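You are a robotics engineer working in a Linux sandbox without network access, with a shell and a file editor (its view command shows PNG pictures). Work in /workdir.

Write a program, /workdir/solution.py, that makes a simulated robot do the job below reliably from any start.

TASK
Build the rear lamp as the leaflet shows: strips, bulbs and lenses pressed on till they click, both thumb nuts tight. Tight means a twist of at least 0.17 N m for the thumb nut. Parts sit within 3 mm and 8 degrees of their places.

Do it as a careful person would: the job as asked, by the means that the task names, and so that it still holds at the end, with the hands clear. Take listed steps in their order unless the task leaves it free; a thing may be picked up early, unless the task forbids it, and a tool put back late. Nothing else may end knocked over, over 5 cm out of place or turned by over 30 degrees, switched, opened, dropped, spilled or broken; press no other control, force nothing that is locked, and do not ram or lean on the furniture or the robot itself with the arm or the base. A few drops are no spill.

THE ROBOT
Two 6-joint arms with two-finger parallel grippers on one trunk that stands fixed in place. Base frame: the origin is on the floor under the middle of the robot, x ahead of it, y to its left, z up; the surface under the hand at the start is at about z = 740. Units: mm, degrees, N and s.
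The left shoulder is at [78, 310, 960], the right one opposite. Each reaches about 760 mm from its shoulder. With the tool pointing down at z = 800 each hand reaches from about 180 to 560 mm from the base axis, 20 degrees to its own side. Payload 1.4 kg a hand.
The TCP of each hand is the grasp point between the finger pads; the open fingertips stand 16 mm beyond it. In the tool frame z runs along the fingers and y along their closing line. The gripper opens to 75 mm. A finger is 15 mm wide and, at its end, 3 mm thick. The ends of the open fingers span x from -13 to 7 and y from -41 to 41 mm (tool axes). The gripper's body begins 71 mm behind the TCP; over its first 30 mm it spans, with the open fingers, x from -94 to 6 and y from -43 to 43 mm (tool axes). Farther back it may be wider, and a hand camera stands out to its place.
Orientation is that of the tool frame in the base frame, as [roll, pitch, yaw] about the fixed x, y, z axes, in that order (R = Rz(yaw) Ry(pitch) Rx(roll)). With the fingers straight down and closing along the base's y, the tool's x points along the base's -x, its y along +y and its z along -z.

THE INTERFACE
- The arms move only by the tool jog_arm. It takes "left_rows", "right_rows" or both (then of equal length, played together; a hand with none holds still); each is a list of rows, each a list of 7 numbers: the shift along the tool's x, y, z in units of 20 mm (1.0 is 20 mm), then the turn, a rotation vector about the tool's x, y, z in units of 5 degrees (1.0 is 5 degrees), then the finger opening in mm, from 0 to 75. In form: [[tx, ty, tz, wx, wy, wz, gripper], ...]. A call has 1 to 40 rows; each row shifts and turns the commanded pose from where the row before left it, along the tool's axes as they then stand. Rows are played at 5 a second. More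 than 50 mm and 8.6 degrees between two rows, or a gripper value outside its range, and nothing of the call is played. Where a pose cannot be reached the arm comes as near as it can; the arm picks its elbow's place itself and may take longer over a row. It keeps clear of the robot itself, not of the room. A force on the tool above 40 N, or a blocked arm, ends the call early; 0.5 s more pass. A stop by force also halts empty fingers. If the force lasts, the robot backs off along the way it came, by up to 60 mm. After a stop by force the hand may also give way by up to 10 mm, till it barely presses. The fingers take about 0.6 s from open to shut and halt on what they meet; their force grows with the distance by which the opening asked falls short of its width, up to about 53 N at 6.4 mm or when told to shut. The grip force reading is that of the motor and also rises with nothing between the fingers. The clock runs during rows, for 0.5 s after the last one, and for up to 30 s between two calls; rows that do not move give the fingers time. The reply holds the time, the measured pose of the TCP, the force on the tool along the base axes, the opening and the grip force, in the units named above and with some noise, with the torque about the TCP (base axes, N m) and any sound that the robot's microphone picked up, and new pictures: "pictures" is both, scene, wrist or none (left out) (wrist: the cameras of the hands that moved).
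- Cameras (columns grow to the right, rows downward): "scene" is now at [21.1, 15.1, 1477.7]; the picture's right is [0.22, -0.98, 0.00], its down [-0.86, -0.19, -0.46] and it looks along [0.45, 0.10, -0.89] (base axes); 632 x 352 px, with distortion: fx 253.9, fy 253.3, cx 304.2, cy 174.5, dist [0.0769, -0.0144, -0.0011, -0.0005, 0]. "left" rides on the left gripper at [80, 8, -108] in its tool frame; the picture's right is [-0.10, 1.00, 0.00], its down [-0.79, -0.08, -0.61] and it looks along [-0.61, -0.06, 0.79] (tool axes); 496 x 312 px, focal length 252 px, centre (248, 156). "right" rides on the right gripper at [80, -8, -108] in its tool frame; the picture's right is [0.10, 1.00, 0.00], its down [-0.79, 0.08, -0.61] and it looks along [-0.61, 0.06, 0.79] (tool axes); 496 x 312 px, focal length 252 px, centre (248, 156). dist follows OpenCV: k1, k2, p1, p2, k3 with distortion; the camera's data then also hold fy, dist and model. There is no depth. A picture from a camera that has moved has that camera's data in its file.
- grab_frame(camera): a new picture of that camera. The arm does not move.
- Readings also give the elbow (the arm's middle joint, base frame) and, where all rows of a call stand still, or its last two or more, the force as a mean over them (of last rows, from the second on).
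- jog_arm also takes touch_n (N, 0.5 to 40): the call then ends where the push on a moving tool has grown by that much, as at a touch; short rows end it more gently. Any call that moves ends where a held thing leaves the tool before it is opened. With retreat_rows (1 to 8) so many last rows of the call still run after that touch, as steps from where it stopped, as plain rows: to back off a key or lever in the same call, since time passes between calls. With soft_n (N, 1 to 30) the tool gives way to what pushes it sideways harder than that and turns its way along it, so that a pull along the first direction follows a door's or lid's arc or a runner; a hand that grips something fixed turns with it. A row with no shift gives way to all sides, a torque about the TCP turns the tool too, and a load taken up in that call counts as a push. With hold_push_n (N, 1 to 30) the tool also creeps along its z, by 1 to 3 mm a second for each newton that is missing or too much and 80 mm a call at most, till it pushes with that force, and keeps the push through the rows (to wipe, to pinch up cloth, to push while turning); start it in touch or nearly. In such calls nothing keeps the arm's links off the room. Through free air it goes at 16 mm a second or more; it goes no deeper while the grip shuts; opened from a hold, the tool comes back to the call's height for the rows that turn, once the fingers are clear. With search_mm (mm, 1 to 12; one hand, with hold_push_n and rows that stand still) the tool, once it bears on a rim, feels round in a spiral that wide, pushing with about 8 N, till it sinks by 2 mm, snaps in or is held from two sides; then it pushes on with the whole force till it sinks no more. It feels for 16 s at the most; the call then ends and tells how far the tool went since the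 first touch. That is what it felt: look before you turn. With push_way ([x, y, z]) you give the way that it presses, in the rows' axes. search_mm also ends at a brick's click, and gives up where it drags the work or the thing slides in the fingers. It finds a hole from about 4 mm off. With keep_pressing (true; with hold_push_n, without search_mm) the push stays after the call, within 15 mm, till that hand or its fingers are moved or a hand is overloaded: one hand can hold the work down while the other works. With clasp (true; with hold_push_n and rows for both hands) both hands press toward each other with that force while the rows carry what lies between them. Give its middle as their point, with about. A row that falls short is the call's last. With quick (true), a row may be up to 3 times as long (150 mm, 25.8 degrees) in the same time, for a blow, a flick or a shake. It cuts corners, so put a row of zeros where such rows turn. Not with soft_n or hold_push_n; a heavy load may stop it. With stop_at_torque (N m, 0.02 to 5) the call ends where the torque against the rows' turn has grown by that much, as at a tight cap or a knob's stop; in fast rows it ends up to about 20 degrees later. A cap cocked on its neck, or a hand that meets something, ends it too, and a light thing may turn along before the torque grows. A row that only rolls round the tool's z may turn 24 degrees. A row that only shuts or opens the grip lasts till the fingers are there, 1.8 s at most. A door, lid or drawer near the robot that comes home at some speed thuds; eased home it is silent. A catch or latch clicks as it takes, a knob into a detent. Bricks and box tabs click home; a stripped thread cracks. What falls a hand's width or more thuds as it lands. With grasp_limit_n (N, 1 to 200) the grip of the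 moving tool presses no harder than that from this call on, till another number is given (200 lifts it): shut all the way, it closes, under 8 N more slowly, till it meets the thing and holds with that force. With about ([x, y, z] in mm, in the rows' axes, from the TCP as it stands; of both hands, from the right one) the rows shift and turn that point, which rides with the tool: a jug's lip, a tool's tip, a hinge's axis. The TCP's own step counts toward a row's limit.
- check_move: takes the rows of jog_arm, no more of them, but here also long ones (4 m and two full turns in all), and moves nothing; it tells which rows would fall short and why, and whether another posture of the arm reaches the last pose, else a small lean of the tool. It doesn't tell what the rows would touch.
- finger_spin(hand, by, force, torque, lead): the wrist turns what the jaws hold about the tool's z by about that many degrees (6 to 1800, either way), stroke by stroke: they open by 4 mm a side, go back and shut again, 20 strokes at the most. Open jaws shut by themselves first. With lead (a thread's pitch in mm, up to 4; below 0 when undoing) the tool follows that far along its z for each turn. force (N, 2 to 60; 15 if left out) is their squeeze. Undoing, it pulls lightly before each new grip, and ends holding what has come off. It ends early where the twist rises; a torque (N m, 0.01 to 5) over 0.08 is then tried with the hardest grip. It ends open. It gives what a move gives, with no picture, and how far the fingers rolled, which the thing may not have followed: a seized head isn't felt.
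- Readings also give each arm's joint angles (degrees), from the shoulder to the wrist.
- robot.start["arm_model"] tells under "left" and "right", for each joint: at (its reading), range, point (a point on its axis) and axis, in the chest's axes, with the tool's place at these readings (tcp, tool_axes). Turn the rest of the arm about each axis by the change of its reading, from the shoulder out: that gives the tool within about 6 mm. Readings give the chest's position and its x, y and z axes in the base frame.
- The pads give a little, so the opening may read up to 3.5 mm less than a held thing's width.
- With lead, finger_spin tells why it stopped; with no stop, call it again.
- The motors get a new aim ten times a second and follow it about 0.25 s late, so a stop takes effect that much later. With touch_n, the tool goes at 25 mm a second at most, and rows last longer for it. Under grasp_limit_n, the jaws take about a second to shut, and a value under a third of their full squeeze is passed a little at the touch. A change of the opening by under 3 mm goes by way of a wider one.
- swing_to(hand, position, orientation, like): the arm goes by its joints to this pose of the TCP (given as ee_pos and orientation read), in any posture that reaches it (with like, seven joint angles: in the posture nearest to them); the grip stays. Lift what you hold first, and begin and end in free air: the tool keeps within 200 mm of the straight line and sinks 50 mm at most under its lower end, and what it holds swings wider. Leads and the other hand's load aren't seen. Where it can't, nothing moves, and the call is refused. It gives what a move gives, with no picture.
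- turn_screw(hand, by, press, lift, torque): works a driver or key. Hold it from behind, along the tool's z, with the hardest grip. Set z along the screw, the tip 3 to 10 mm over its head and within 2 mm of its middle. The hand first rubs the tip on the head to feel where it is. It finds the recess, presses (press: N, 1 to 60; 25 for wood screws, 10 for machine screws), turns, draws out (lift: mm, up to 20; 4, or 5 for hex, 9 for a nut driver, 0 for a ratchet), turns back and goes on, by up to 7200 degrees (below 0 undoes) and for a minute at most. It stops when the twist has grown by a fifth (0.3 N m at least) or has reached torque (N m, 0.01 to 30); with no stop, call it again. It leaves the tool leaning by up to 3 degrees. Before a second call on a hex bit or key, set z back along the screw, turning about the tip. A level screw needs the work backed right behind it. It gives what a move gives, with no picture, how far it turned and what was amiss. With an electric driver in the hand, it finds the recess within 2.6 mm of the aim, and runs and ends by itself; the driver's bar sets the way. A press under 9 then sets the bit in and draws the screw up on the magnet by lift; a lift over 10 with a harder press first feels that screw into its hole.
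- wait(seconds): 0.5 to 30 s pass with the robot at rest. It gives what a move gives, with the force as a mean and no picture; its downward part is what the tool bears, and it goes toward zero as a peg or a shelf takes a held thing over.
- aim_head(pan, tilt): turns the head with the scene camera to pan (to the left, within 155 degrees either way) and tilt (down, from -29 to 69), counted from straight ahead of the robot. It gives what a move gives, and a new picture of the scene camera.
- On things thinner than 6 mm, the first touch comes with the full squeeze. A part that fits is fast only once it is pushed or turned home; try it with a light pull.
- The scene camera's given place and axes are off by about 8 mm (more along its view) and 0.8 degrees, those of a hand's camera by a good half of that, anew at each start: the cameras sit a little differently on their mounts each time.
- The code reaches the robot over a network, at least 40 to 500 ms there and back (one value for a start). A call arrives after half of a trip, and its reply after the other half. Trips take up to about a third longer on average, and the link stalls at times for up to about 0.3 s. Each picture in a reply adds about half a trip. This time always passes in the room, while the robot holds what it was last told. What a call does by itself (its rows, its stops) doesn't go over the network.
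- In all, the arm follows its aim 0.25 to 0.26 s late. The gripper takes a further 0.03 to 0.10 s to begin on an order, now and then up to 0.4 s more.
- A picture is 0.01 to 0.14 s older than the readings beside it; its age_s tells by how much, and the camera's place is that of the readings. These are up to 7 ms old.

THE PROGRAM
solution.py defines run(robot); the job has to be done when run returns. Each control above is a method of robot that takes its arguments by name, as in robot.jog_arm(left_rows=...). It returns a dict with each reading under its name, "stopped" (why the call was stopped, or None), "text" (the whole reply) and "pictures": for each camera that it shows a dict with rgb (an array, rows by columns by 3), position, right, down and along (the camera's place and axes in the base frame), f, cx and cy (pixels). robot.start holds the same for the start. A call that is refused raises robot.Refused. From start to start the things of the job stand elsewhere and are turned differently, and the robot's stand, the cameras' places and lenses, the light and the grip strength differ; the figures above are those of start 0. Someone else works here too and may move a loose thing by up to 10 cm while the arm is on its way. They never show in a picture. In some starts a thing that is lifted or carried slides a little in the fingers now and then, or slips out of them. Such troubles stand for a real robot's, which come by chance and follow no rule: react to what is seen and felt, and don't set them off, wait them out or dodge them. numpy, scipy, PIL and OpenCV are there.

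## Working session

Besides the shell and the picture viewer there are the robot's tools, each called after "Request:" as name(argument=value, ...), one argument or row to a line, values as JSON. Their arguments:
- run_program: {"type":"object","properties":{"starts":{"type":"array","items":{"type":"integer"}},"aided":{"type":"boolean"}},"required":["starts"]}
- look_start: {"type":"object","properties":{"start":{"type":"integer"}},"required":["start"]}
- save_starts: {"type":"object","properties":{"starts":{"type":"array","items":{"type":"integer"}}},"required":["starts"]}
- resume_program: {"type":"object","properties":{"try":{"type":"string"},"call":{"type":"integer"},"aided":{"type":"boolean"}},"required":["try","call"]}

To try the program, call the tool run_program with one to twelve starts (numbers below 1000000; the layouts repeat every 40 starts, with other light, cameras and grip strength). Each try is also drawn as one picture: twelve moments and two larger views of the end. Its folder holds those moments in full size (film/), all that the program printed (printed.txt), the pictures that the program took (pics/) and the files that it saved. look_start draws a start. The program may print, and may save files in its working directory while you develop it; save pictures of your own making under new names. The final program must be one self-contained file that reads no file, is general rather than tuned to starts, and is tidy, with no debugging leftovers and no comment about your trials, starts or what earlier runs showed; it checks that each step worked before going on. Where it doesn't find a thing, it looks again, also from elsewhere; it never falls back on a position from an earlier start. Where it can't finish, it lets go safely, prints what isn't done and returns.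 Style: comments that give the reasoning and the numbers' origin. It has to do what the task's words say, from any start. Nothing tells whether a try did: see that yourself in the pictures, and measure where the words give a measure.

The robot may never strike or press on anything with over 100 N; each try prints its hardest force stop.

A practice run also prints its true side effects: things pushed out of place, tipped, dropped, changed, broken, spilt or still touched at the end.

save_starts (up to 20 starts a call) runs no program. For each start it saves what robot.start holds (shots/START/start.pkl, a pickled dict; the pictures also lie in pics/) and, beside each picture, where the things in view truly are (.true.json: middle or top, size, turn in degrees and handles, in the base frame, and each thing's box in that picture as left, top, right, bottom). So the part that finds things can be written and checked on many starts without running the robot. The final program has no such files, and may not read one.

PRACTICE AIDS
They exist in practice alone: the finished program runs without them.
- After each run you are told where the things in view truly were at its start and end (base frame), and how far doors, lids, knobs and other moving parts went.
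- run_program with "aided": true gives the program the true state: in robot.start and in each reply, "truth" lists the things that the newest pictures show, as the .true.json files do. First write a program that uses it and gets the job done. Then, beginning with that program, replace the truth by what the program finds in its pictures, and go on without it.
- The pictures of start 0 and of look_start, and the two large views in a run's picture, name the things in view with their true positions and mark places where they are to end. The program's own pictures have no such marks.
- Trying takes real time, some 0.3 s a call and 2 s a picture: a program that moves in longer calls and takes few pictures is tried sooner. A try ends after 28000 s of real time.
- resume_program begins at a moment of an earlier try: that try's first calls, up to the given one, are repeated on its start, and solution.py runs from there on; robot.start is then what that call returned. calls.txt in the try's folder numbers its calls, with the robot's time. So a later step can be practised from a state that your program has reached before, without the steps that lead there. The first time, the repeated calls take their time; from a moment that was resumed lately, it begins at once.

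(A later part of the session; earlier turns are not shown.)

```bash
cd /workdir; cat src/50_world* src/55_room* src/60_arm*
```

```text
def well_seen(camera, places, reach):
    """Whether places lie within reach of a camera, and more than 36 degrees below it."""
    ray = camera[:3, 3] - places
    return (norm(ray, axis=-1) < reach) & (ray[..., 2] > .6 * norm(ray, axis=-1))


def distance(thing, points, filled=False):
    """How far points are from a thing; filled counts its bores as solid."""
    solids = np.array(thing.shape.solids)
    solids[:, 7] -= 1e3 * filled
    return depth(points, np.tile(thing.pose, (len(solids), 1, 1)), solids).min(0)


def overlap(a, b):
    """Whether two things would take up the same room. A bulb may stand in the bezel or the rack."""
    if {a.kind, b.kind} == {"rack", "bulb"} and abs(a.pose[2, 3] - b.pose[2, 3]) > 3:
        return False
    for one, other in ((a, b), (b, a)):
        points = put(other.pose, np.vstack([skin(other), np.zeros(3)]))
        points[:, 2] = one.pose[2, 3] + 3
        if distance(one, points, one.kind != "bezel").min() < -2.5:
            return True
    return False


class World:
    """The things on the table, and how pictures correct them."""
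    STANDING = np.array([15, 15, .3, .15, .15, 6])     # a thing just found: it stands on the table

    def __init__(self):
        self.filter = Filter()
        self.things = []
        self.table = self.leaflet = self.housing = None
        self.last_seen = {}     # where a part of each sort went missing

    def add(self, kind, colour, T):
        thing = Thing(kind, colour, T)
        self.filter.add(thing, self.STANDING)
        self.things.append(thing)
        return thing

    def develop(self, view, eye):
        """Works out a new picture's colour classes."""
        view.eye = eye
        if self.table:
            patches = [put(self.table.T, grid((x, x + 100), (y, y + 100), [0]) * .97)
                       for x in range(-650, 650, 100) for y in range(-350, 350, 100)]
        else:       # most of what lies in front of the left arm is table
            patches = [grid((220, 550), (-100, 600), [TABLE])]
        bare = np.zeros_like(view.free)
        view.paint(bare, [put(inv(eye.camera(view)), patch) for patch in patches], 1, 0)
        eye.tone = view.find_tints(bare * self.unhidden(view, None, [self.leaflet]) > 0, eye.tone)

    def unhidden(self, view, thing, others=None):
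        """The pixels that neither the gripper nor another thing takes up."""
        free = view.free.copy()
        camera = inv(view.eye.camera(view))
        for other in self.things if others is None else others:
            if other and other is not thing and (not thing or other is not thing.on):
                view.paint(free, [put(camera @ other.pose, lump) for lump in other.shape.lumps], 0, 1)
        free[:2] = free[-2:] = free[:, :2] = free[:, -2:] = 0
        return free

    def search(self, view, shape, T, radius, spacing, turns, free):
        """Where near pose T the colours fit a shape best: score, pose. Round shapes have no turns."""
        steps = np.arange(-(radius // spacing), radius // spacing + 1) * spacing
        shifts = grid(steps, steps, [0])
        shifts = shifts[norm(shifts, axis=1) <= radius]
        yaws = [None] if turns is None else [np.full(len(shifts), heading(T[:3, 0]) + turn) for turn in turns]
        scores = np.array([view.match(shape, view.eye.camera(view), T[:3, 3] + shifts, yaw, free) for yaw in yaws])
        turns = np.array([0] if turns is None else turns)
        near = abs(turns - turns[scores.max(1).argmax()]) < 20
        turn, shift = np.nonzero((scores > scores.max() - .02) & near[:, None])     # the middle of the peak
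        return scores.max(), shifted(T, shifts[shift].mean(0)) @ spin(turns[turn].mean())

    def link(self, view, thing):
        """A thing's pose in the camera's frame, the unknowns it depends on, and how it does."""
        eye = view.eye
        if thing.on is eye:
            return inv(eye.mount) @ thing.T, thing.slots, np.eye(6)
        T = thing.pose
        M = inv(eye.camera(view)) @ T
        slots = [eye.slots, thing.slots]
        A = [slopes(lambda d: gap(M, inv(eye.camera(view, d)) @ T), len(eye.slots)), np.eye(6)]
        if thing.on is self.housing:
            slots.append(self.housing.slots)
            A.append(slopes(lambda d: gap(thing.T, step(d) @ thing.T), 6))
        return M, np.concatenate(slots), np.hstack(A)

    def doubt(self, view, thing):
        """By how much a thing may lie off where a picture is expected to show it."""
        return np.sqrt(np.diag(self.filter.spread(*self.link(view, thing)[1:])))

    def observe(self, view, thing, free, start=None, least=.55):
        """Fits a thing's outline and, if enough of it is found, corrects the filter by it.

        start is a pose near which the colours have shown it.
        """
        M, slots, A = self.link(view, thing)
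        prior = self.filter.spread(slots, A) + np.diag(np.square([.1, .1, .1, .05, .05, .05]))
        x, near = np.zeros(6), prior
        if start is not None:
            x = gap(thing.pose, start)
            near = np.linalg.inv(np.linalg.inv(prior) + np.diag([.1, .1, .1, 0, 0, .2]))
        further, rest = view.sweep(thing.shape, M @ step(x), near, free)
        reaches = [*np.round(np.clip(2.5 * rest, 3, 14) * .68 ** np.arange(5)).clip(2), 2]
        x, posterior, share, count = view.fit(thing.shape, M, prior, free, reaches, start=x + further,
                                              worth=60 if thing.kind in ("housing", "bezel") else 20)
        surprise = np.sqrt(x @ np.linalg.solve(prior, x))
        trace("observe", view, thing, x, share, count, surprise)
        if share < least or surprise > 7:
            return False
        self.filter.update(slots, A, prior, x, posterior)
        return True

    def recognise(self, view, kind, colour, T, radius, swing, free, strict=1.):
        """Looks for a part near pose T by its colours, then by its outline.

        Returns the pose if both fit well enough, else None, and the colours' share of enough.
        """
        shape, (tints, edges) = SHAPES[kind, colour], EVIDENT[kind, colour][1:]
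        turns = None if kind in ROUND else np.arange(-swing, swing + 1, 1.5)
        score, T = self.search(view, shape, T, radius, 1.5, turns, free)
        if score < strict * tints:
            return None, score / tints
        M, prior = inv(view.eye.camera(view)) @ T, np.diag(np.square([3, 3, 2, .3, .3, 2]))
        x, _, share, _ = view.fit(shape, M, prior, free, (4, 3, 2, 2), start=view.sweep(shape, M, prior, free)[0])
        trace("recognise", kind, colour, T[:2, 3], score, share)
        return T @ step(x) if share > strict * edges else None, score / tints

    def shown(self, view, shape, T, free):
        """The share of a shape that a picture shows, from near enough and steeply enough above."""
        camera = view.eye.camera(view)
        at = view.pixels(put(inv(camera) @ T, np.vstack([points for points, _ in shape.probes])))
        return (view.sample(free, at) > 0).mean() * well_seen(camera, T[:3, 3], view.eye.RANGE)

    def verify(self, view, thing):
        """Checks that a loose thing is where it was; one that is plainly gone is forgotten."""
        free = self.unhidden(view, thing)
        shown = self.shown(view, thing.shape, thing.T, free)
        if shown < .3:
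            return False
        doubt = self.doubt(view, thing)
        T, score = self.recognise(view, thing.kind, thing.colour, thing.T, min(3 * doubt[:2].max() + 3, 30),
                                  1.5 * round(min(2 * doubt[5], 9)), free, .85)
        found = T is not None and self.observe(view, thing, free, T, least=.4)
        if found:
            thing.belief = min(thing.belief + 1, 4)
        elif shown > .6 or score < .4:
            thing.belief -= 4 if score < .6 and thing.kind != "rack" else .5    # the rack is table-coloured
        if thing.belief <= 0:
            trace("forget", str(thing), thing.T[:2, 3], shown, score)
            self.lose(thing)
        return found

    def lose(self, thing):
        self.things.remove(thing)
        self.last_seen[thing.kind, thing.colour] = (*thing.pose[:2, 3], TABLE)

    def loose(self):
        return [thing for thing in self.things if (thing.kind, thing.colour) in EVIDENT and not thing.on]

    def count(self, kind, colour):
        return sum((thing.kind, thing.colour) == (kind, colour) for thing in self.things)

    def discover(self, view, kind, colour):
        """Finds more parts of one sort. Each takes the place of smaller ones, as they may be bits of it."""
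        shape, camera, sorts = SHAPES[kind, colour], view.eye.camera(view), list(EVIDENT)
        smaller = [thing for thing in self.loose() if sorts.index((thing.kind, thing.colour)) > sorts.index((kind, colour))]
        free = self.unhidden(view, None, [thing for thing in self.things if thing not in smaller])
        spacing = 3 if kind in ROUND else 6
        places = put(self.table.T, grid(*(np.arange(-half, half, spacing) for half in TABLE_HALF), [0]))
        places = places[well_seen(camera, places, view.eye.RANGE)]
        # Only where a few of a shape's own points show the right colours is the whole of it tried.
        points, weights = shape.probes[0]
        tint = free * sum(weight * view.tints[name] for name, weight in weights.items())
        tint = cv2.dilate(tint, np.ones((9, 9))) if kind == "cup" else tint
        places = places[view.sample(tint, view.pixels(put(inv(camera), places + points[:, 2].mean() * UP))) > .3]
        for rack in self.things:
            if (rack.kind, kind) == ("rack", "bulb"):
                places[:, 2] += 6 * (distance(rack, places + 3 * UP) < 0)
        yaws = [0] if kind in ROUND else np.arange(0, 180, 10 if kind == "strip" else 5)
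        scores = np.array([view.match(shape, camera, places, None if kind in ROUND else np.full(len(places), yaw), free)
                           for yaw in yaws]) if len(places) else np.zeros((1, 0))
        best = scores.max(0)
        while best.max(initial=0) > .8 * EVIDENT[kind, colour][1]:
            guess = Thing(kind, colour, pose(places[best.argmax()], (0, 0, yaws[scores[:, best.argmax()].argmax()])))
            best[distance(guess, places + 3 * UP, True) < (9 if kind in ROUND else 30)] = 0
            if self.shown(view, shape, guess.T, free) < .65:
                continue
            guess.T = self.recognise(view, kind, colour, guess.T, 6, 7.5, free)[0]
            if guess.T is None:
                continue
            in_the_way = [thing for thing in self.things if thing is not self.table and overlap(thing, guess)]
            if all(thing in smaller for thing in in_the_way):
                self.things = [thing for thing in self.things if thing not in in_the_way]
                thing = self.add(kind, colour, pose((*guess.T[:2, 3], round((guess.T[2, 3] - TABLE) / 6) * 6 + TABLE),
                                                    (0, 0, heading(guess.T[:3, 0]))))
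                thing.belief = 1
                self.observe(view, thing, free, least=.4)
                trace("discover", str(thing), thing.T[:3, 3], [str(t) for t in in_the_way])

    def locate(self, view):
        """Takes in the housing; if it isn't where it was, it is sought within 11 cm."""
        housing = self.housing
        free = self.unhidden(view, housing)
        if self.observe(view, housing, free):
            return True
        free = self.unhidden(view, housing, [thing for thing in self.things if thing.on is not housing])
        if self.shown(view, housing.shape, housing.T, free) < .25:
            return False
        score, T = self.search(view, housing.shape, housing.T, 110, 6, range(-30, 31, 5), free)
        score, T = self.search(view, housing.shape, T, 8, 2, range(-4, 5), free)
        before, housing.T = housing.T, T
        M, prior = self.link(view, housing)[0], np.diag(np.square([4, 4, 2, .3, .3, 2]))
        free = self.unhidden(view, housing)
        x, _, share, count = view.fit(housing.shape, M, prior, free, (5, 3, 2, 2), 60,
                                      start=view.sweep(housing.shape, M, prior, free)[0])
        trace("relocate", score, share, count, gap(before, T @ step(x)))
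        if score < .5 or share < .75 or count < 40:
            housing.T = before
            return False
        housing.T = pose((*(T @ step(x))[:2, 3], before[2, 3]), (0, 0, heading((T @ step(x))[:3, 0])))
        self.filter.loosen(housing.slots, np.diag(np.square([4, 4, 0, 0, 0, 2])))
        return self.observe(view, housing, free)

    def scan(self, view, thorough=False):
        """Takes in all that a picture shows of the housing and the loose things; returns those seen."""
        self.locate(view)
        seen = [thing for thing in sorted(self.loose(), key=lambda thing: -thing.belief) if self.verify(view, thing)]
        for (kind, colour), (number, _, _) in EVIDENT.items():
            if thorough or self.count(kind, colour) < number:
                self.discover(view, kind, colour)
        return seen


# ---------------------------------------------------------------- keeping clear

def depth(points, frames, solids):
    """Distance from each point to each solid, which stands in its own frame: (solid, point)."""
    local = (points - frames[:, None, :3, 3]) @ frames[:, :3, :3] - solids[:, None, :3]
    out = abs(local) - solids[:, None, 3:6]
    flat = norm(np.maximum(out[..., :2], 0), axis=2) + np.minimum(out[..., :2].max(2), 0)
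    side = np.maximum(flat - solids[:, 6:7], solids[:, 7:8] - flat)
    return np.hypot(np.maximum(side, 0), np.maximum(out[..., 2], 0)) + np.minimum(np.maximum(side, out[..., 2]), 0)


def balls(points, radius):
    return np.c_[points, np.full(len(points), radius)]


def gripper_balls(opening):
    """Balls that cover the fingers, the gripper's body, the wrist and the camera (tool frame)."""
    finger = []
    for z, far, thickness in ((16, -4.4, 2.6), (9, -10.6, 3.8), (1.5, -17.3, 5.1), (-12, -29.6, 7.4),
                              (-25, -41.5, 13), (-40, -52, 19)):
        finger += [(x, opening / 2 + y, z) for x in (6.5, 0, far / 2) for y in (0, thickness)]
        finger.append((far, opening / 2 + 1, z))
    side = np.vstack([balls(finger, 0), balls(grid((-48, -27, -6), [opening / 2 + 13], [-64]), 16),
                      balls(grid((-78, -44, -10), (12, 36), [-87]), 20)])
    return np.vstack([side, side * (1, -1, 1, 1), balls([(-44, 0, -120), (-44, 0, -160)], 40),
                      balls([(25, 0, -104), (55, 0, -112)], 16), balls(grid([87], (-18, 0, 18), [-118]), 12),
                      balls(grid([70], (-12, 12), [-124]), 18)])


def link_balls(frames):
    """Balls that cover forearm and upper arm."""
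    shoulder_joint, elbow, wrist, centre = (f[:3, 3] for f in frames[:4])
    return balls([centre, *np.linspace(wrist, elbow, 6), *np.linspace(elbow, shoulder_joint, 6)[1:3]], 52)


def skin(thing):
    """Points on a thing's outside, in its own frame."""
    return np.vstack([circle(radius, z + h * side, 8, (x, y)) if radius else
                      grid(x + a * np.linspace(-1, 1, 5), (y - b, y + b), [z + h * side])
                      for x, y, z, a, b, h, radius, _ in thing.shape.solids for side in (-1, 1)])


class Room:
    """The obstacles for one arm, as things stand."""

    def __init__(self, world, arm, but=(), alone=False):
        self.arm = arm
        placed = [(thing.pose, s) for thing in sorted(world.things, key=lambda t: t is not world.table)
                  if thing.on is not arm and thing not in but for s in thing.shape.solids]
        placed.append((np.eye(4), solid(PLATE[:, 2].min() - 12, PLATE[:, 2].max(), PLATE.max(0)[:2])))
        placed.append((np.eye(4), solid(TABLE + 60, PLATE[:, 2].max(), (110, 300))))    # what bears the plate
        placed.append((np.eye(4), solid(TABLE, 1500, radius=60)))       # the head's mast
        for x, y, z, r in arm.other.balls(arm.other.aim(arm.other.home) if alone else arm.other.q):
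            if r > 20:
                placed.append((np.eye(4), solid(z - r, z + r, radius=r + 10, at=(x, y))))
        self.frames, self.solids = (np.array(column) for column in zip(*placed))
        self.foot = np.eye(4)[None], np.array([solid(TABLE, 1010, radius=62, at=shoulder(arm.sign)[:2])])

    def clearance(self, q, opening=None, empty=False):
        """The least distance from the arm at these joint readings, with its load, to anything."""
        body = self.arm.balls(q, opening, empty)
        hand = body[9:]
        return min((depth(body[:, :3], self.frames, self.solids) - body[:, 3]).min(),
                   (depth(hand[:, :3], *self.foot) - hand[:, 3]).min())

    def lifted(self, T, height, pull):
        """Joint readings for a pose raised to a height, and drawn in by pull or as far as need be."""
        inwards = along(heading(shoulder(self.arm.sign) - T[:3, 3]))
        return self.arm.aim(self.arm.near(shifted(T, inwards * pull + UP * max(height - T[2, 3], 0))))

    def route(self, goal, opening, margin=18):
        """Joint readings that lead to the goal: straight if that is clear, else over the top."""
        arm, best = self.arm, (-np.inf, None)
        start = arm.q
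        margin = min(margin, *(self.clearance(q, opening) - 2 for q in (start, goal)))
        detours = [None] + [(h, pull) for pull in (0, 70, -70, 160) for h in (830, 860, 900, 950, 1020, 1100)]
        for detour in detours:
            vias = [self.lifted(arm.true(q), *detour) for q in (start, goal)] if detour else []
            stops = [start, *vias, goal]
            path = [q for a, b in zip(stops, stops[1:]) for q in between(arm.sign, a, b, 15, 5)]
            least = np.inf
            for q in path:
                least = min(least, self.clearance(q, opening))
                if least < best[0]:
                    break
            if least >= margin:
                return stops[1:]
            best = max(best, (least, stops[1:]), key=lambda b: b[0])
        if best[0] < min(margin, 4):
            raise Trouble("no clear way for the arm")
        return best[1]


# ---------------------------------------------------------------- the arms

class Trouble(Exception):
    """A step didn't work out."""


def between(sign, a, b, mm, degrees):
    """Joint angles from a (left out) to b, so that the tool moves by no more than this each time."""
    count = 1
    while True:
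        path = np.linspace(a, b, count + 1)
        poses = [forward(sign, q) for q in path]
        steps = np.array([gap(A, B) for A, B in zip(poses, poses[1:])])
        over = max(norm(steps[:, :3], axis=1).max() / mm, norm(steps[:, 3:], axis=1).max() / degrees)
        if over <= 1:
            return list(path[1:])
        count = max(count + 1, int(count * over))


class Link:
    """The robot and its latest reply."""

    def __init__(self, robot):
        self.robot, self.reply = robot, robot.start
        self.clicks = 0

    def call(self, name, **arguments):
        try:
            self.reply = getattr(self.robot, name)(**arguments)
        except self.robot.Refused as refusal:
            raise Trouble(f"the robot refused a call: {refusal}") from refusal
        self.clicks += self.reply["text"].count("snap")
        return self.reply


class Arm(Hand):
    """Moves one arm. Poses are true ones; joint angles are as they read."""

    def __init__(self, name, link, world):
        super().__init__(name)
        self.link, self.world = link, world
        self.other = self.held = None
        self.home = self.polar(85, 220, 980) if self.sign > 0 else self.polar(0, 230, 1000, 0, 10)
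        self.asked = 75.            # the opening last asked for
        self.sent = self.last_look = self.q     # sent: the joint readings last commanded
        world.filter.add(self, self.SIGMAS)

    def reading(self, what):
        return self.link.reply[f"{self.name}_{what}"]

    @property
    def q(self):
        roll, pitch, yaw = self.reading("orientation")
        return joints(self.sign, pose(self.reading("ee_pos"),
                                      rot((0, 0, yaw)) @ rot((0, pitch, 0)) @ rot((roll, 0, 0))))

    @property
    def pose(self):
        return self.true(self.q)

    @property
    def opening(self):
        return self.reading("opening")

    @property
    def push(self):
        """How hard the tool bears down; to be read after rows that stand still."""
        return self.link.reply.get(f"{self.name}_mean force", self.reading("force"))[2]

    def polar(self, azimuth, radius, z, turn=0, tilt=0):
        """A tool pose given from the arm's foot."""
        return tool_pose((*(shoulder(self.sign) + radius * along(azimuth))[:2], z), azimuth + turn, tilt)

    def near(self, T):
        """A pose, drawn in towards the arm's foot or pushed out as far as is needed to reach it."""
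        inwards = along(heading(shoulder(self.sign) - T[:3, 3]))
        for by in sorted(range(-200, 200, 4), key=abs):
            if joint_room(self.aim(shifted(T, by * inwards))) > 1:
                return shifted(T, by * inwards)
        return T

    def balls(self, q, opening=None, empty=False):
        """Balls that cover the arm and what it holds."""
        hand = gripper_balls(self.opening if opening is None else opening)
        if self.held and not empty:
            hand = np.vstack([hand, balls(put(self.held.T, skin(self.held)), 0)])
        hand[:, :3] = put(self.true(q), hand[:, :3])
        links = link_balls(chain(self.sign, q + self.error[:6]))
        links[:, :3] -= self.swing @ self.error[:6]
        return np.vstack([links, hand])

    def play(self, path, opening=None, still=0, look=False, touching=False, **how):
        """Moves through joint readings, a row each. Returns whether nothing cut that short."""
        self.asked = self.asked if opening is None else float(np.clip(opening, 0, 75))
        stops = [self.sent, *path]
        poses = [forward(self.sign, q) for q in stops]
        steps = [gap(A, B) for A, B in zip(poses, poses[1:])] + [np.zeros(6)] * max(still, look)
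        rows = [[*map(float, x / (20, 20, 20, 5, 5, 5)), self.asked] for x in steps]
        for first in range(0, len(rows), 40):
            shown = {"pictures": "wrist"} if look and first + 40 >= len(rows) else {}
            reply = self.link.call("jog_arm", **{f"{self.name}_rows": rows[first:first + 40]}, **shown, **how)
            cut_short = reply["stopped"] or "out of reach" in reply["text"]
            if cut_short:
                self.sent = self.q
            if self.held and not self.asked:
                self.check_grip(cut_short)
            if cut_short:
                return False
        self.sent = stops[-1]
        if path and not touching:
            # Rows are relative, and the command can't be read. In free air the tool rests
            # within about 1 mm of it, so the readings keep its estimate from drifting.
            off = norm(gap(poses[-1], forward(self.sign, self.q))[:3])
            self.sent = self.sent + (self.q - self.sent) * np.clip(off / 3 - .3, .3, .9)
        return True

    def check_grip(self, wait):
        """Notices a part that has slipped out: the fingers have shut further."""
        if wait:
            self.link.call("wait", seconds=.6)
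        if self.opening < KINDS[self.held.kind].width - 6:
            part, self.sent = self.held, self.q
            self.world.lose(part)
            self.held = None
            raise Trouble(f"the {part} slipped out of the fingers")

    def line(self, T, opening=None, mm=20, degrees=6, **how):
        """Moves the tool straight to a pose."""
        start = self.true(self.sent)
        x = gap(start, T)
        count = int(max(norm(x[:3]) / mm, norm(x[3:]) / degrees)) + 1
        return self.play([self.aim(start @ step(x * (i + 1) / count)) for i in range(count)], opening, **how)

    def travel(self, T, opening=None, look=False):
        """Moves to a pose through free air."""
        wide = self.opening if self.held or opening is None else max(opening, self.opening)
        stops = [self.sent, *Room(self.world, self).route(self.aim(T), wide)]
        mm = 30 if self.held else 45
        path = [q for a, b in zip(stops, stops[1:]) for q in between(self.sign, a, b, mm, 8)]
        if not self.play(path, opening, look=look):
            raise Trouble(f"the {self.name} arm was stopped on its way")

    def view(self):
        """The picture of the latest reply, or a new one."""
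        if self.name not in self.link.reply["pictures"]:
            self.play([], look=True)
        view = View(self.link.reply["pictures"][self.name])
        view.joints, view.opening = self.q, self.opening
        fingers = finger_shape(view.opening, self.mount[:3, 3])
        view.inner = np.pad(view.free[2:-2, 2:-2], 2)   # the fingers hide nothing that lies between them
        view.paint(view.free, [put(inv(self.mount), lump) for lump in fingers.lumps], 0, 2)
        view.paint(view.inner, [put(inv(self.mount), fingers.lumps[-1])], 0, 2)
        other = [PLATE, *arm_lumps(self.other.sign, self.other.q)]
        view.paint(view.free, [put(inv(self.camera(view)), lump) for lump in other], 0, 4)
        # The play of a joint is new once it has moved by a few degrees.
        keep = .95 * np.exp(-abs(view.joints - self.last_look) / 4)
        self.world.filter.fade(self.slots[15:], self.PLAY, keep)
        self.error[15:] *= keep
        self.last_look = view.joints
        self.world.develop(view, self)
        return view
```

```bash
cd /workdir; cat src/65_planning* src/72_nuts* src/80_job*
```

```text
# ---------------------------------------------------------------- how to hold a part

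PINCH = pose((0, 0, 10))        # the spot between the pads that holds a part: 6 mm from their tips
NIP = pose((3, 0, 14))          # the farthest spot that still holds a part which lies on the table


class Kind:
    """How a kind of part is handled.

    It is width wide at the points where it is pinched with squeeze, and top high; the
    fingertips stay above foot. On its way to its seat it is free of everything while it is
    more than clear above it, and it has found its way in once it is lower than caught. There
    it is pushed with up to firm, which is about twice what it takes to make it click.
    """

    def __init__(self, width, points, top, foot, squeeze, clear, caught, firm=6, clicks=False, tilt=0):
        self.width, self.points, self.top, self.foot, self.squeeze = width, points, top, foot, squeeze
        self.clear, self.caught, self.firm, self.clicks, self.tilt = clear, caught, firm, clicks, tilt
        self.open = min(width + 14, 75)
        self.wide = 75 if width == 24 else self.open

    def hold(self, point, turn, tilt):
        """The tool's pose in the part's frame."""
        T = tool_pose(point, turn, tilt) @ inv(PINCH)
        return raised(T, max(self.foot - put(T, FINGER[2:5])[:, 2].min(), 0))

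    def nip(self, short, turn, tilt):
        """A hold at full stretch, short of the part's middle, and as low as the hand's camera allows."""
        T = tool_pose((*(-short * along(turn))[:2], 0), turn, tilt) @ inv(NIP)
        body = gripper_balls(0)
        T = raised(T, 2.5 - (put(T, body[:, :3])[:, 2] - body[:, 3]).min())
        return raised(T, max(self.top - 14 - (T @ NIP)[2, 3], 0))

    def straddle(self, hold):
        """How far the fingers have to draw back till they are clear of the part."""
        return min((self.top + 4 - put(hold, (0, 0, 16))[2]) / max(-hold[2, 2], .1), self.width / 2 + 16)


KINDS = {"strip": Kind(24, [(0, 0, 11.5)], 14, 8, 50, clear=4.5, caught=2.5, firm=9, clicks=True),
         "cup": Kind(43, [(0, 0, 10.5)], 15, 3, 30, clear=9.6, caught=4),
         # From a slanting grip the hand's camera sees the bulb's blade.
         "bulb": Kind(17.3, [(0, 0, 25.5)], 34, 17, 40, clear=10, caught=4, firm=12, clicks=True, tilt=30),
         "lens": Kind(52, [(0, 0, 27)], 40, 6, 45, clear=17, caught=6, firm=26, clicks=True),
         "bezel": Kind(64, [(-37, 0, 8.5), (37, 0, 8.5)], 9, 2.5, 50, clear=37, caught=4, firm=8, clicks=True),
         "nut": Kind(22.5, [(0, 0, 11.5)], 15, 5, 25, clear=8, caught=3, firm=5)}


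def backed(T, by):
    """A tool pose drawn back along the fingers."""
    return T @ pose((0, 0, -by))


def alike(part, T):
    """The poses in which a part looks and fits as it does at T."""
    if part.round:
        return [T @ spin(turn) for turn in range(0, 360, 15)]
    return [T, T @ spin(180)]


def stretch(points, arm):
    """How far points lie from the middle of an arm's reach."""
    return abs(norm((points - shoulder(arm.sign))[..., :2], axis=-1) - 350)


class Planner:
    """Chooses arm and grip for a part, and a spot to regrip it at if one grip won't do."""

    def __init__(self, world, arms, part, but=()):
        self.world, self.arms, self.part, self.kind = world, arms, part, KINDS[part.kind]
        self.rooms = {arm: Room(world, arm, [part, *but], alone=True) for arm in arms}
        room = self.rooms[arms[0]]
        self.around = room.frames[1:], room.solids[1:]      # all but the table top

    def effort(self, arm, T, hold, opening, rise, margin=1):
        """How awkward it is to hold the part at T, to raise it, and to draw the fingers back.

        It is inf if that can't be done.
        """
        tool = T @ hold
        readings = [arm.aim(T) for T in (tool, backed(tool, self.kind.straddle(hold)), raised(tool, rise))]
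        room = min(map(joint_room, readings))
        if room < 1.5 + margin:
            return np.inf
        least = np.inf
        for q in [*readings, arm.aim(arm.near(backed(tool, 50)))]:
            least = min(least, self.rooms[arm].clearance(q, opening, empty=True))
            if least < margin:
                return np.inf
        return abs(readings[0][5]) / 90 + 4 / room + 1 / np.clip(least, .5, 4)

    def holds(self, T):
        """Ways to take the part where it lies at T: (effort, arm, tool pose in the part's frame)."""
        kind, found = self.kind, []
        turns = {"strip": (0, 180), "bezel": (-36, -18, 0, 18, 36, 144, 162, 180, 198, 216)}.get(
            self.part.kind, range(0, 360, 15))
        for tilt in (20, 30, 40, 47) if kind.tilt else (0, 10, 20, 30, 40, 47):
            for hold in (kind.hold(point, turn, tilt) for point in kind.points for turn in turns):
                for arm in self.arms:
                    effort = self.effort(arm, T, hold, kind.open, 5)
                    if effort < np.inf:
                        found.append((effort + abs(tilt - kind.tilt) / 20, arm, hold))
        return sorted(found, key=lambda way: way[0])

    def placing(self, arm, hold, poses, rise, margin=1):
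        """Of several poses, the one that the part is best brought to in this grip: effort, pose."""
        return min(((self.effort(arm, T, hold, self.kind.width + 8, rise, margin), T) for T in poses),
                   key=lambda way: way[0], default=(np.inf, None))

    def direct(self, T, seat):
        """The best grip that takes the part from T to its seat: (effort, arm, hold), or None."""
        ways, known = [], {}
        for effort, arm, hold in self.holds(T):
            # For a round part the turn of the grip makes no difference at the seat.
            key = (arm, round(lean(hold))) if self.part.round else len(known)
            if key not in known:
                known[key] = self.placing(arm, hold, alike(self.part, seat), self.kind.clear + 5)[0]
            if known[key] < np.inf:
                ways.append((effort + known[key], arm, hold))
        return min(ways, key=lambda way: way[0], default=None)

    def leeway(self, T, brink=-15):
        """How far the part, lying at T, is from other things, and from a line brink beyond the table's edge."""
        outline = put(T, skin(self.part))
        edge = (TABLE_HALF - abs(put(inv(self.world.table.T), outline)[:, :2])).min()
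        return min(depth(outline, *self.around).min(), edge + brink)

    def spots(self, seat):
        """Free poses on the table, place by place; first where both the part and its seat are handy."""
        places = grid(range(200, 660, 25), range(-400, 750, 25), [TABLE])
        free = depth(places + 3 * UP, *self.around).min(0) - self.kind.width / 2
        here = self.part.pose
        giver, taker = (min(self.arms, key=lambda arm: stretch(T[:3, 3], arm)) for T in (here, seat))
        cost = (np.maximum(stretch(places, giver), stretch(places, taker)) - 2 * np.minimum(free, 45)
                + .1 * norm(places - here[:3, 3], axis=1))
        for place in places[free > 14][cost[free > 14].argsort()]:
            poses = [pose(place, (0, 0, turn)) for turn in range(0, 360, 15)]
            yield [T for T in poses if self.leeway(T) > 10]

    def relay(self, ways, seat, suits):
        """A grip out of ways, and a pose on the table that it leads to and that suits."""
        tries = 40
        for poses, _ in zip(self.spots(seat), range(80)):
            for _, arm, hold in ways[:4]:
                efforts = [self.effort(arm, T, hold, self.kind.width + 8, 20) for T in poses]
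                for i in np.argsort(efforts)[:1 if self.part.round else 4]:
                    if efforts[i] < np.inf and (tries := tries - 1) > 0 and suits(poses[i]):
                        return arm, hold, poses[i]
        raise Trouble(f"no place found to set the {self.part} down")

    def slides(self, arm):
        """Grips that are only good for sliding the part: doubt, hold, and the part's pose once they shut.

        A round part is nipped at full stretch. The bezel is taken by any ring, from any side.
        A strip is taken askew; the jaws turn it square to themselves.
        """
        kind, T = self.kind, self.part.pose
        if self.part.kind in ROUND:
            outwards = heading(T[:3, 3] - shoulder(arm.sign)) - heading(T[:3, 0])
            for share, aside, tilt in grid((-.05, .05, .12, .19), (0, -10, 10, -25, 25), range(42, 68, 2)):
                hold = kind.nip(share * kind.width, outwards + aside, tilt)
                if (hold @ NIP)[2, 3] < kind.top - 2.5 - .1 * kind.top * (kind.top > 20):
                    yield 15 * share + (hold @ NIP)[2, 3] / kind.top, hold, T
            return
        strip = self.part.kind == "strip"
        for u, skew, tilt in grid((0, -20, 20) if strip else (-37, 37, -111, 111),
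                                  (0, -20, 20, -40, 40) + (-56, 56) * strip, (0, 10, 20, 30, 40, 47, 52)):
            turned = pose((u, 0, 0), (0, 0, skew)) @ pose((-u, 0, 0))
            for turn in (0, 180):
                hold = turned @ kind.hold((u, 0, kind.points[0][2]), turn, tilt)
                fingers = put(T @ hold, gripper_balls(75)[:, :3])
                if distance(self.part, fingers).min() > 2.5:
                    yield abs(u) / 100 + abs(skew) / 40 + tilt / 40, hold, T @ turned if strip else T

    def drag(self):
        """A way to slide the part to where it can be picked up: arm, hold, the pose in it, the goal. Or None."""
        T, kind = self.part.pose, self.kind
        ways = [(doubt + self.effort(arm, T, hold, kind.wide, 3, .5), arm, hold, gripped)
                for arm in self.arms for doubt, hold, gripped in self.slides(arm)]
        shifts = [far * along(way) for far in (10, 30, 60, 90, 130) for way in range(0, 360, 20)]
        tries = 25
        for effort, arm, hold, gripped in sorted(ways, key=lambda way: way[0])[:12]:
            if effort == np.inf or min(self.leeway(T @ step(gap(T, gripped) * i / 4), 20) for i in range(5)) < 0:
                continue
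            held = inv(gripped) @ T @ hold
            for shift in sorted(shifts, key=lambda shift: stretch(T[:3, 3] + shift, arm) + .4 * norm(shift)):
                path = [shifted(gripped, shift * share) for share in np.linspace(1, 0, int(norm(shift) / 12) + 2)[:-1]]
                if (all(self.leeway(P, 0) > min(6, self.leeway(gripped, 0) - 1) for P in path)
                        and all(self.effort(arm, P, held, kind.width + 8, 3, .5) < np.inf for P in path)
                        and (tries := tries - 1) > 0 and len(self.holds(path[0])) > self.part.round):
                    return arm, hold, gripped, path[0]
        return None


# ---------------------------------------------------------------- tightening
# A nut runs down freely for about six turns; then its twist grows by 0.01 N m a degree.

TWIST = .27     # N m: safely over the 0.17 asked for, and about what the housing stands without sliding


class Tightening:
    def stroke(self, nut, seat):
        """The arm and the holds, 8 degrees apart, of the longest clockwise stroke on a nut."""
        kind, planner = KINDS["nut"], Planner(self.world, self.arms, nut)
        best = 0, None, []
        for arm in self.arms:
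            for tilt in (0, 10, 20, 30, 40):
                holds = [kind.hold(kind.points[0], turn, tilt) for turn in range(360, 0, -8)]
                free = [planner.effort(arm, self.world.housing.T @ seat, hold, kind.width + 8, 0) < np.inf
                        for hold in holds]
                for first in np.flatnonzero(free):
                    length = (2 * free)[first:].index(False)
                    if length - tilt / 5 > best[0]:
                        best = length - tilt / 5, arm, (2 * holds)[first:first + length]
        if len(best[2]) < 6:
            raise Trouble("no hand has room to turn the nut")
        return best[1:]

    def twist(self, arm):
        """The torque against a clockwise turn; single readings scatter by 0.025 N m."""
        readings = [arm.reading("wrist_torque")[2]]
        return np.mean(readings + [self.link.call("wait", seconds=.5)[f"{arm.name}_wrist_torque"][2]])

    def run_down(self, arm, nut, seat, holds):
        """Turns a nut till it resists. Returns the torque that the arm reads while the nut runs freely."""
        kind, idle = KINDS["nut"], [.04]
        path = [arm.aim(self.world.housing.T @ seat @ hold) for hold in holds]
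        for _ in range(9 * 45 // len(path)):
            arm.play([], 0, still=2, grasp_limit_n=15)      # a light grip slips before the thread suffers
            if abs(arm.opening - kind.width) > 4:
                raise Trouble("the fingers missed the nut on its stud")
            free = arm.play(path[1:], touching=True, stop_at_torque=.08)
            idle += [arm.reading("wrist_torque")[2]] * free
            arm.play([], kind.width + 8, still=2, touching=True)
            arm.play(path[np.argmin([abs(q[5] - arm.q[5]) for q in path])::-1])
            if not free:
                return np.median(idle)
        raise Trouble("the nut turns without end")

    def pull_up(self, arm, seat, holds, idle):
        """Turns a nut on in small steps. Returns whether it has reached the twist."""
        path = [arm.aim(self.world.housing.T @ seat @ hold) for hold in holds[:10]]
        arm.play([], 0, still=2, grasp_limit_n=45)
        twists = [0]
        for q in (q for a, b in zip(path, path[1:]) for q in np.linspace(a, b, 4)[1:]):
            arm.play([q], still=2, touching=True)
            twists.append(self.twist(arm) - idle)
            trace("twist", twists[-1])
            if min(twists[-2:]) > TWIST - .05 and sum(twists[-2:]) > 2 * TWIST:
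                break
        self.ease(arm)
        arm.play([], KINDS["nut"].width + 8, still=3, touching=True)
        return sum(twists[-2:]) > 2 * TWIST

    def tighten(self, nut, seat):
        """Screws down a nut that sits on its stud; seat is where it is to end."""
        kind, housing = KINDS["nut"], self.world.housing
        arm, holds = self.stroke(nut, seat)
        trace("stroke", arm.name, len(holds), 180 - lean(holds[0]))
        self.take_turn(arm)
        for _ in range(4):
            arm.travel(arm.near(backed(housing.T @ seat @ holds[0], 40)), kind.width + 8, look=True)
            self.look(arm, nut)
            arm.line(housing.T @ seat @ holds[0], mm=8, still=2)
            try:
                tight = self.pull_up(arm, seat, holds, self.run_down(arm, nut, seat, holds))
            finally:
                arm.play([], kind.width + 8, still=2, touching=True)
                arm.line(arm.near(backed(arm.pose, 45)), mm=10, look=True)
            # The twist may have turned the housing a little.
            self.world.filter.loosen(housing.slots, np.diag(np.square([2, 3, 0, 0, 0, 1])))
            self.rest(nut, housing, seat, np.diag(np.square([.5, .5, 3, .3, .3, 1])))
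            self.look(arm, nut)
            trace("nut", tight, gap(seat, nut.T))
            if tight:
                return
        raise Trouble("the nut doesn't get tight")


# ---------------------------------------------------------------- the job

def on_housing(place, height=0.):
    return pose((*place, DECK + height))


# The leaflet's steps in their order: kind, colour, and the seat in the housing's frame.
# The bezel rests on the lenses' flanges, the nuts on the bezel.
STEPS = ([("strip", None, on_housing(place)) for place in FRAMES]
         + [("cup", None, on_housing(place)) for place in SOCKETS]
         + [(kind, colour, on_housing(place)) for kind in ("bulb", "lens") for place, colour in zip(SOCKETS, LIGHTS)]
         + [("bezel", None, on_housing((0, SOCKETS[0][1]), 3.2))]
         + [("nut", None, on_housing(place, 11.8)) for place in STUDS])
THREAD = 6      # a nut slides onto its stud till it is this far above its seat


class Job(Handling, Tightening, Search):
    def __init__(self, robot):
        self.link, self.world, self.head = Link(robot), World(), Head()
        self.world.filter.add(self.head, Head.SIGMAS)
        self.arms = left, right = [Arm(name, self.link, self.world) for name in ("left", "right")]
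        left.other, right.other = right, left
        self.steps = list(STEPS)    # what is still to do

    def free_hands(self):
        """After a trouble: sets down what a hand still holds, and draws the fingers back from the work."""
        for arm in self.arms:
            if arm.held:
                part = arm.held
                arm.line(arm.near(raised(arm.pose, 25)), mm=8)
                planner = Planner(self.world, self.arms, part)
                self.set_down(arm, planner.relay([(0, arm, inv(part.T))], self.world.housing.T, planner.holds)[2])
            elif arm.pose[2, 3] < TABLE + 100:
                arm.play([], arm.asked or arm.opening + 12, still=3)
                arm.line(arm.near(backed(arm.pose, 50)), mm=10)

    def persist(self, action, *arguments, tries=7):
        """Does a step, anew after each trouble."""
        for left in reversed(range(tries)):
            try:
                self.free_hands() if left < tries - 1 else None
                return action(*arguments)
            except Trouble as trouble:
                print(f"{trouble}{'; trying again' if left else ''}")
                trace("TROUBLE", trouble)
                if not left:
                    raise

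    def fit(self, kind, colour, seat):
        part = self.find(kind, colour, seat)
        self.insert(*self.bring(part, seat))
        return part

    def build(self):
        if not self.world.housing:
            for arm in self.arms:
                arm.play(between(arm.sign, arm.q, arm.aim(arm.home), 45, 8))
            self.overview()
            self.persist(self.take_stock)
            trace('things', [(str(t), t.belief, t.T[:3, 3].round().tolist()) for t in self.world.loose()], self.missing())
            checkpoint(self, "begun")
        while self.steps:
            kind, colour, seat = self.steps[0]
            part = self.persist(self.fit, kind, colour, raised(seat, THREAD * (kind == "nut")))
            if kind == "nut":
                self.persist(self.tighten, part, seat, tries=3)
            self.steps.pop(0)
            checkpoint(self, f"{part} on")

    def withdraw(self):
        self.free_hands()
        for arm in self.arms:
            arm.travel(arm.home)


def run(robot):
    job = getjob(robot)
    try:
        job.build()
    except Trouble as trouble:
        print(f"Giving up: {trouble}.")
    try:
        job.persist(job.withdraw, tries=3)
    except Trouble:
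        print("The hands couldn't be drawn clear.")
    if job.steps:
        print("Not done:", ", ".join(f"{colour} {kind}" if colour else kind for kind, colour, _ in job.steps))
    else:
        print("The lamp is built.")
```

```bash
cd /workdir; cat src/70_handling*
```

```text
# ---------------------------------------------------------------- handling parts

FLEX = .15      # mm by which a newton bends the arm without showing in its readings


def seen_from(T, frame, sigmas):
    """The covariance of a pose T that errs by these amounts along and about the axes of frame."""
    A = slopes(lambda d: gap(T, frame @ step(d) @ inv(frame) @ T), 6)
    return A @ np.diag(np.square(sigmas)) @ A.T


class Handling:
    def rest(self, thing, on, T, covariance):
        thing.on, thing.T = on, T
        self.world.filter.fade(thing.slots, np.zeros(6))
        self.world.filter.loosen(thing.slots, covariance)

    def look(self, arm, part):
        """Takes in a picture: the housing, which tells where the hand is, then the part. Returns if it showed."""
        view, world = arm.view(), self.world
        world.locate(view)
        if part.on is not arm:
            return world.observe(view, part, world.unhidden(view, part))
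        for slid in (.4, 4):    # it may have slid in the fingers
            world.filter.loosen(part.slots, seen_from(part.T, PINCH, slid * np.array([1, .1, 1, .2, 2.5, 1])))
            if world.observe(view, part, view.inner):
                return True
        return False

    def take_turn(self, arm):
        if norm(arm.other.q - arm.other.aim(arm.other.home)) > 10:
            arm.other.travel(arm.other.home)

    def watch(self, arm, part, hold, opening):
        """Looks at a part on the way to it: someone may have moved it, or put something beside it."""
        world, view, before = self.world, arm.view(), part.pose
        seen = part in world.scan(view)
        if part in world.things and not seen:   # from low down only its outline can be judged
            seen = world.observe(view, part, world.unhidden(view, part), least=.6)
        if part not in world.things or apart(before, part.pose) > 15:
            raise Trouble(f"the {part} isn't where it was")
        if Planner(world, [arm], part).effort(arm, part.pose, hold, opening, 3, -1) == np.inf:
            raise Trouble(f"the fingers have no room at the {part}")
        return seen

    def grasp(self, arm, part, hold, opening, squeeze):
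        """Shuts the fingers on a part; hold is the tool's pose in the part's frame."""
        kind, tool = KINDS[part.kind], part.pose @ hold
        self.take_turn(arm)
        looks = [backed(hold, 60), backed(hold, kind.straddle(hold) + 4)]
        if lean(hold) < 148:    # from a slanting hand the camera doesn't look down
            above = tool_pose(tool[:3, 3] + 140 * UP - 50 * along(heading(tool[:3, 2])), heading(tool[:3, 2]), 15)
            looks.insert(0, inv(part.pose) @ above)
        seen = []
        for T in looks:
            (arm.line if T is looks[-1] else arm.travel)(arm.near(part.pose @ T), opening, look=True)
            seen.append(self.watch(arm, part, hold, opening))
        if not any(seen[-2:]):
            part.belief -= 1
            raise Trouble(f"the {part} doesn't show clearly")
        arm.line(part.pose @ hold, mm=8, still=2)
        trace("at grip", gap(part.pose @ hold, arm.pose))
        if norm(gap(part.pose @ hold, arm.pose)[:3]) > 4:
            raise Trouble(f"the fingers don't get to the {part}")
        arm.play([], 0, still=2, grasp_limit_n=squeeze)
        if abs(arm.opening - kind.width + 1) > 4.5:
            self.world.filter.loosen(part.slots, np.diag([25, 25, 0, 0, 0, 25]))
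            raise Trouble(f"the fingers missed the {part}")

    def carry(self, arm, part, T, hold):
        """Counts a part, which lay at T as the jaws shut, as being in the hand."""
        T = inv(arm.pose) @ T
        T[1, 3] -= put(T @ hold, PINCH[:3, 3])[1]       # the jaws centre it
        arm.held = part
        self.rest(part, arm, T, seen_from(T, PINCH, [1.5, .3, 1.8, .3, 1, 2]))

    def pick(self, arm, part, hold):
        kind = KINDS[part.kind]
        self.grasp(arm, part, hold, kind.open, kind.squeeze)
        self.carry(arm, part, part.pose, hold)
        tool = raised(arm.pose, 13)     # straight up first: a bulb may stand in the rack
        arm.line(arm.near(tool), mm=7)
        arm.line(arm.near(backed(raised(tool, 10), 12)), mm=12)

    def drag(self, arm, part, hold, gripped, goal):
        """Slides a part along the table, barely lifted. The jaws turn it to the pose gripped as they shut."""
        kind, start = KINDS[part.kind], part.pose
        self.grasp(arm, part, hold, kind.wide, min(kind.squeeze, 25))
        self.carry(arm, part, part.pose @ inv(start) @ gripped, inv(gripped) @ start @ hold)
        goal = shifted(part.pose, (goal - gripped)[:3, 3] * (1, 1, 0))
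        arm.line(raised(part.pose, 2) @ inv(part.T))
        arm.line(raised(goal, 2) @ inv(part.T), mm=8, still=2)
        self.land(arm, goal, 2, 5)

    def let_go(self, arm, on, T, sigmas):
        """Opens the fingers a little, so that they brush nothing, and draws them back."""
        part = arm.held
        kind, tool = KINDS[part.kind], arm.pose
        straddle = kind.straddle(inv(part.T))
        arm.play([], kind.width + 8, still=3)
        arm.held = None
        self.rest(part, on, T, np.diag(np.square(sigmas)))
        arm.line(backed(tool, straddle), mm=10)
        arm.line(arm.near(backed(tool, 50)), look=True)
        return self.look(arm, part)

    def height(self, arm, T):
        """How high the held part is above pose T."""
        return arm.held.pose[2, 3] - T[2, 3] + FLEX * arm.push

    def lower(self, arm, T, height, caught, firm):
        """Lowers the held part towards pose T from this height above it, feeling its way.

        The arm is a spring of about 2 N/mm, so short steps keep the push small. It ends at
        a click, or at a push of firm; of 5 N only, while the part is higher than caught.
        """
        part, clicks, lead = arm.held, self.link.clicks, np.zeros(3)
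        while True:
            height -= 4
            if height > caught - 4:     # friction leaves the tool a little beside its command
                lead[:2] = np.clip(lead[:2] + .5 * (T - part.pose)[:2, 3], -2, 2)
            arm.line(shifted(T, lead + height * UP) @ inv(part.T), mm=2.1, still=3, touching=True)
            trace("lower", height, gap(T, part.pose), arm.push)
            limit = firm if self.height(arm, T) < caught else 5
            if self.link.clicks > clicks or arm.push > limit or height < -8 - firm / 1.5:
                return

    def ease(self, arm):
        """Takes the push off, where the tool is."""
        arm.play([arm.aim(raised(arm.pose, .3))], still=1, touching=True)

    def land(self, arm, T, height, doubt):
        """Stands the held part on the table at T, from this height above it, and lets go."""
        part = arm.held
        self.lower(arm, T, height, 4, 3)
        self.ease(arm)
        here = pose((*part.pose[:2, 3], T[2, 3]), (0, 0, heading(part.pose[:3, 0])))
        part.shape = SHAPES[part.kind, part.colour]
        self.let_go(arm, None, here, [doubt, doubt, .3, .15, .15, 1.5 * doubt])

    def set_down(self, arm, T):
        part = arm.held
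        arm.travel(raised(T, 20) @ inv(part.T), look=True)
        self.look(arm, part)
        arm.line(raised(T, 3) @ inv(part.T), mm=8, still=3)
        self.land(arm, T, 3, 2)

    def find_blade(self, arm):
        """Holds a bulb over the dark housing, and finds which way its blade points."""
        world, bulb = self.world, arm.held
        spot = world.housing.T @ pose((0, FRAMES[0][1] + 6, DECK + 14))
        spots = [spot @ pose((u, 0, z), (0, 0, turn)) for u, z in ((0, 0), (-100, 14), (100, 14)) for turn in range(0, 360, 15)]
        planner = Planner(world, [arm], bulb)
        T = min(spots, key=lambda T: planner.effort(arm, T, inv(bulb.T), 25, 0) + apart(T, spot) / 50)
        arm.travel(T @ inv(bulb.T), look=True)
        view = arm.view()
        world.locate(view)
        bulb.shape, bulb.round = SHAPES["bladed", bulb.colour], False
        world.filter.loosen(bulb.slots, np.diag([0, 0, 0, 0, 0, 25]))
        M, slots, A = world.link(view, bulb)
        prior = world.filter.spread(slots, A)
        fits = {turn: view.fit(bulb.shape, M @ spin(turn), prior, view.inner, (3, 2, 2), least=3)
                for turn in range(0, 180, 10)}
        turn = max(fits, key=lambda turn: fits[turn][2])
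        trace("blade", turn, np.array([f[2] for f in fits.values()]), fits[turn][0])
        bulb.T = bulb.T @ spin(turn + fits[turn][0][5])
        world.filter.turn(bulb.slots, spin(turn))
        return world.observe(view, bulb, view.inner)

    def feel(self, arm, push):
        """Has the hand feel round for the way in, and push on."""
        if arm.play([], still=3, touching=True, hold_push_n=push, search_mm=4):
            arm.sent = arm.aim(raised(arm.pose, -arm.push / 2))     # the command is left below the tool

    def regrip(self, arm, higher):
        part, T = arm.held, arm.held.pose
        self.ease(arm)
        arm.play([], KINDS[part.kind].width + 6, still=2, touching=True)
        arm.line(raised(arm.pose, higher), touching=True)
        arm.play([], 0, still=2, touching=True)
        part.T = inv(arm.pose) @ T

    def press(self, arm, T):
        """Puts the held part into its seat at T, from just above it. Returns whether it is in."""
        part, clicks = arm.held, self.link.clicks
        kind = KINDS[part.kind]

        def done():
            return self.link.clicks > clicks if kind.clicks else self.height(arm, T) < kind.caught

        self.lower(arm, T, kind.clear + 2, kind.caught, kind.firm)
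        if not done():
            self.feel(arm, kind.firm)
            trace("felt", gap(T, part.pose), arm.push, done())
        if not done() and part.kind == "strip" and put(inv(T) @ arm.pose, (0, 0, 16))[2] + FLEX * arm.push < 7.5:
            self.regrip(arm, 3.5)       # the fingertips may stand on the frame
            self.lower(arm, T, part.pose[2, 3] - T[2, 3], 9, kind.firm)
        return done()

    def insert(self, arm, seat):
        """Brings the held part to its seat, given in the housing's frame, and lets go of it."""
        part, housing = arm.held, self.world.housing
        kind = KINDS[part.kind]
        arm.travel(arm.near(raised(housing.T @ seat, max(kind.clear, 20) + 22) @ inv(part.T)), look=True)
        self.look(arm, part)
        for twist in (0, 0, 5, -5, 10, -10) if part.kind == "bulb" else (0, 0, 0, 0):
            arm.line(raised(housing.T @ seat @ spin(twist), kind.clear + 5) @ inv(part.T), mm=10, look=True)
            self.look(arm, part)
            compare(self, part, seat)
            target = housing.T @ seat @ spin(twist)
            arm.line(raised(target, kind.clear + 2) @ inv(part.T), still=3)
            done = self.press(arm, target)
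            self.ease(arm)
            # Pushing may shift the housing, and the part in the fingers.
            self.world.filter.loosen(housing.slots, np.diag(np.square([.5, .5, 0, 0, 0, .15])))
            if done:
                self.let_go(arm, housing, seat, [.5, .5, .3, .3, .3, 1])
                return
            self.world.filter.loosen(part.slots, seen_from(part.T, PINCH, [1, .1, 1.5, .2, 3, 1]))
            arm.line(raised(arm.pose, kind.clear + 5 - self.height(arm, target)), mm=6, touching=True)
        raise Trouble(f"the {part} doesn't go in")

    def uncover(self, part):
        """Gets a part that no grip can lift within reach: by sliding it, or by clearing away what is in the way."""
        world = self.world
        way = Planner(world, self.arms, part).drag()
        if way:
            trace("plan", str(part), way[0].name, "drag", 180 - lean(way[1]), part.pose[:3, 3], way[3][:3, 3])
            return self.drag(way[0], part, *way[1:])
        others = [thing for thing in world.loose() if thing is not part and thing.kind in KINDS]
        others = sorted(others, key=lambda thing: distance(thing, part.pose[None, :3, 3])[0])[:5]
        for count in range(1, len(others) + 1):
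            planner = Planner(world, self.arms, part, others[:count])
            if planner.holds(part.pose) or planner.drag():
                other = others[count - 1]
                planner = Planner(world, self.arms, other)
                arm, hold, T = planner.relay(planner.holds(other.pose), world.housing.T,
                                             lambda T: apart(T, part.pose) > 200)
                trace("plan", str(other), arm.name, "aside", other.pose[:3, 3], T[:3, 3])
                self.pick(arm, other, hold)
                return self.set_down(arm, T)
        raise Trouble(f"the {part} is out of the hands' reach")

    def bring(self, part, seat):
        """Gets a part into a hand that can take it to its seat; returns the arm and the seat's best turn."""
        world = self.world
        for _ in range(7):
            planner, goal = Planner(world, self.arms, part), world.housing.T @ seat
            ways = planner.holds(part.pose)
            if not ways:
                self.uncover(part)
                continue
            way = planner.direct(part.pose, goal)
            arm, hold = way[1:] if way else planner.relay(ways, goal, lambda T: planner.direct(T, goal))[:2]
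            trace("plan", str(part), arm.name, "direct" if way else "relay", 180 - lean(hold), part.pose[:3, 3])
            self.pick(arm, part, hold)
            if way and part.kind == "bulb":
                self.find_blade(arm)
            planner = Planner(world, self.arms, part)
            effort, T = planner.placing(arm, inv(part.T), alike(part, goal), planner.kind.clear + 5, -1)
            if effort < np.inf and (way or part.kind != "bulb"):
                return arm, inv(world.housing.T) @ T
            self.set_down(arm, planner.relay([(0, arm, inv(part.T))], goal, lambda T: planner.direct(T, goal))[2])
        raise Trouble(f"no grip on the {part} suits its seat")
```

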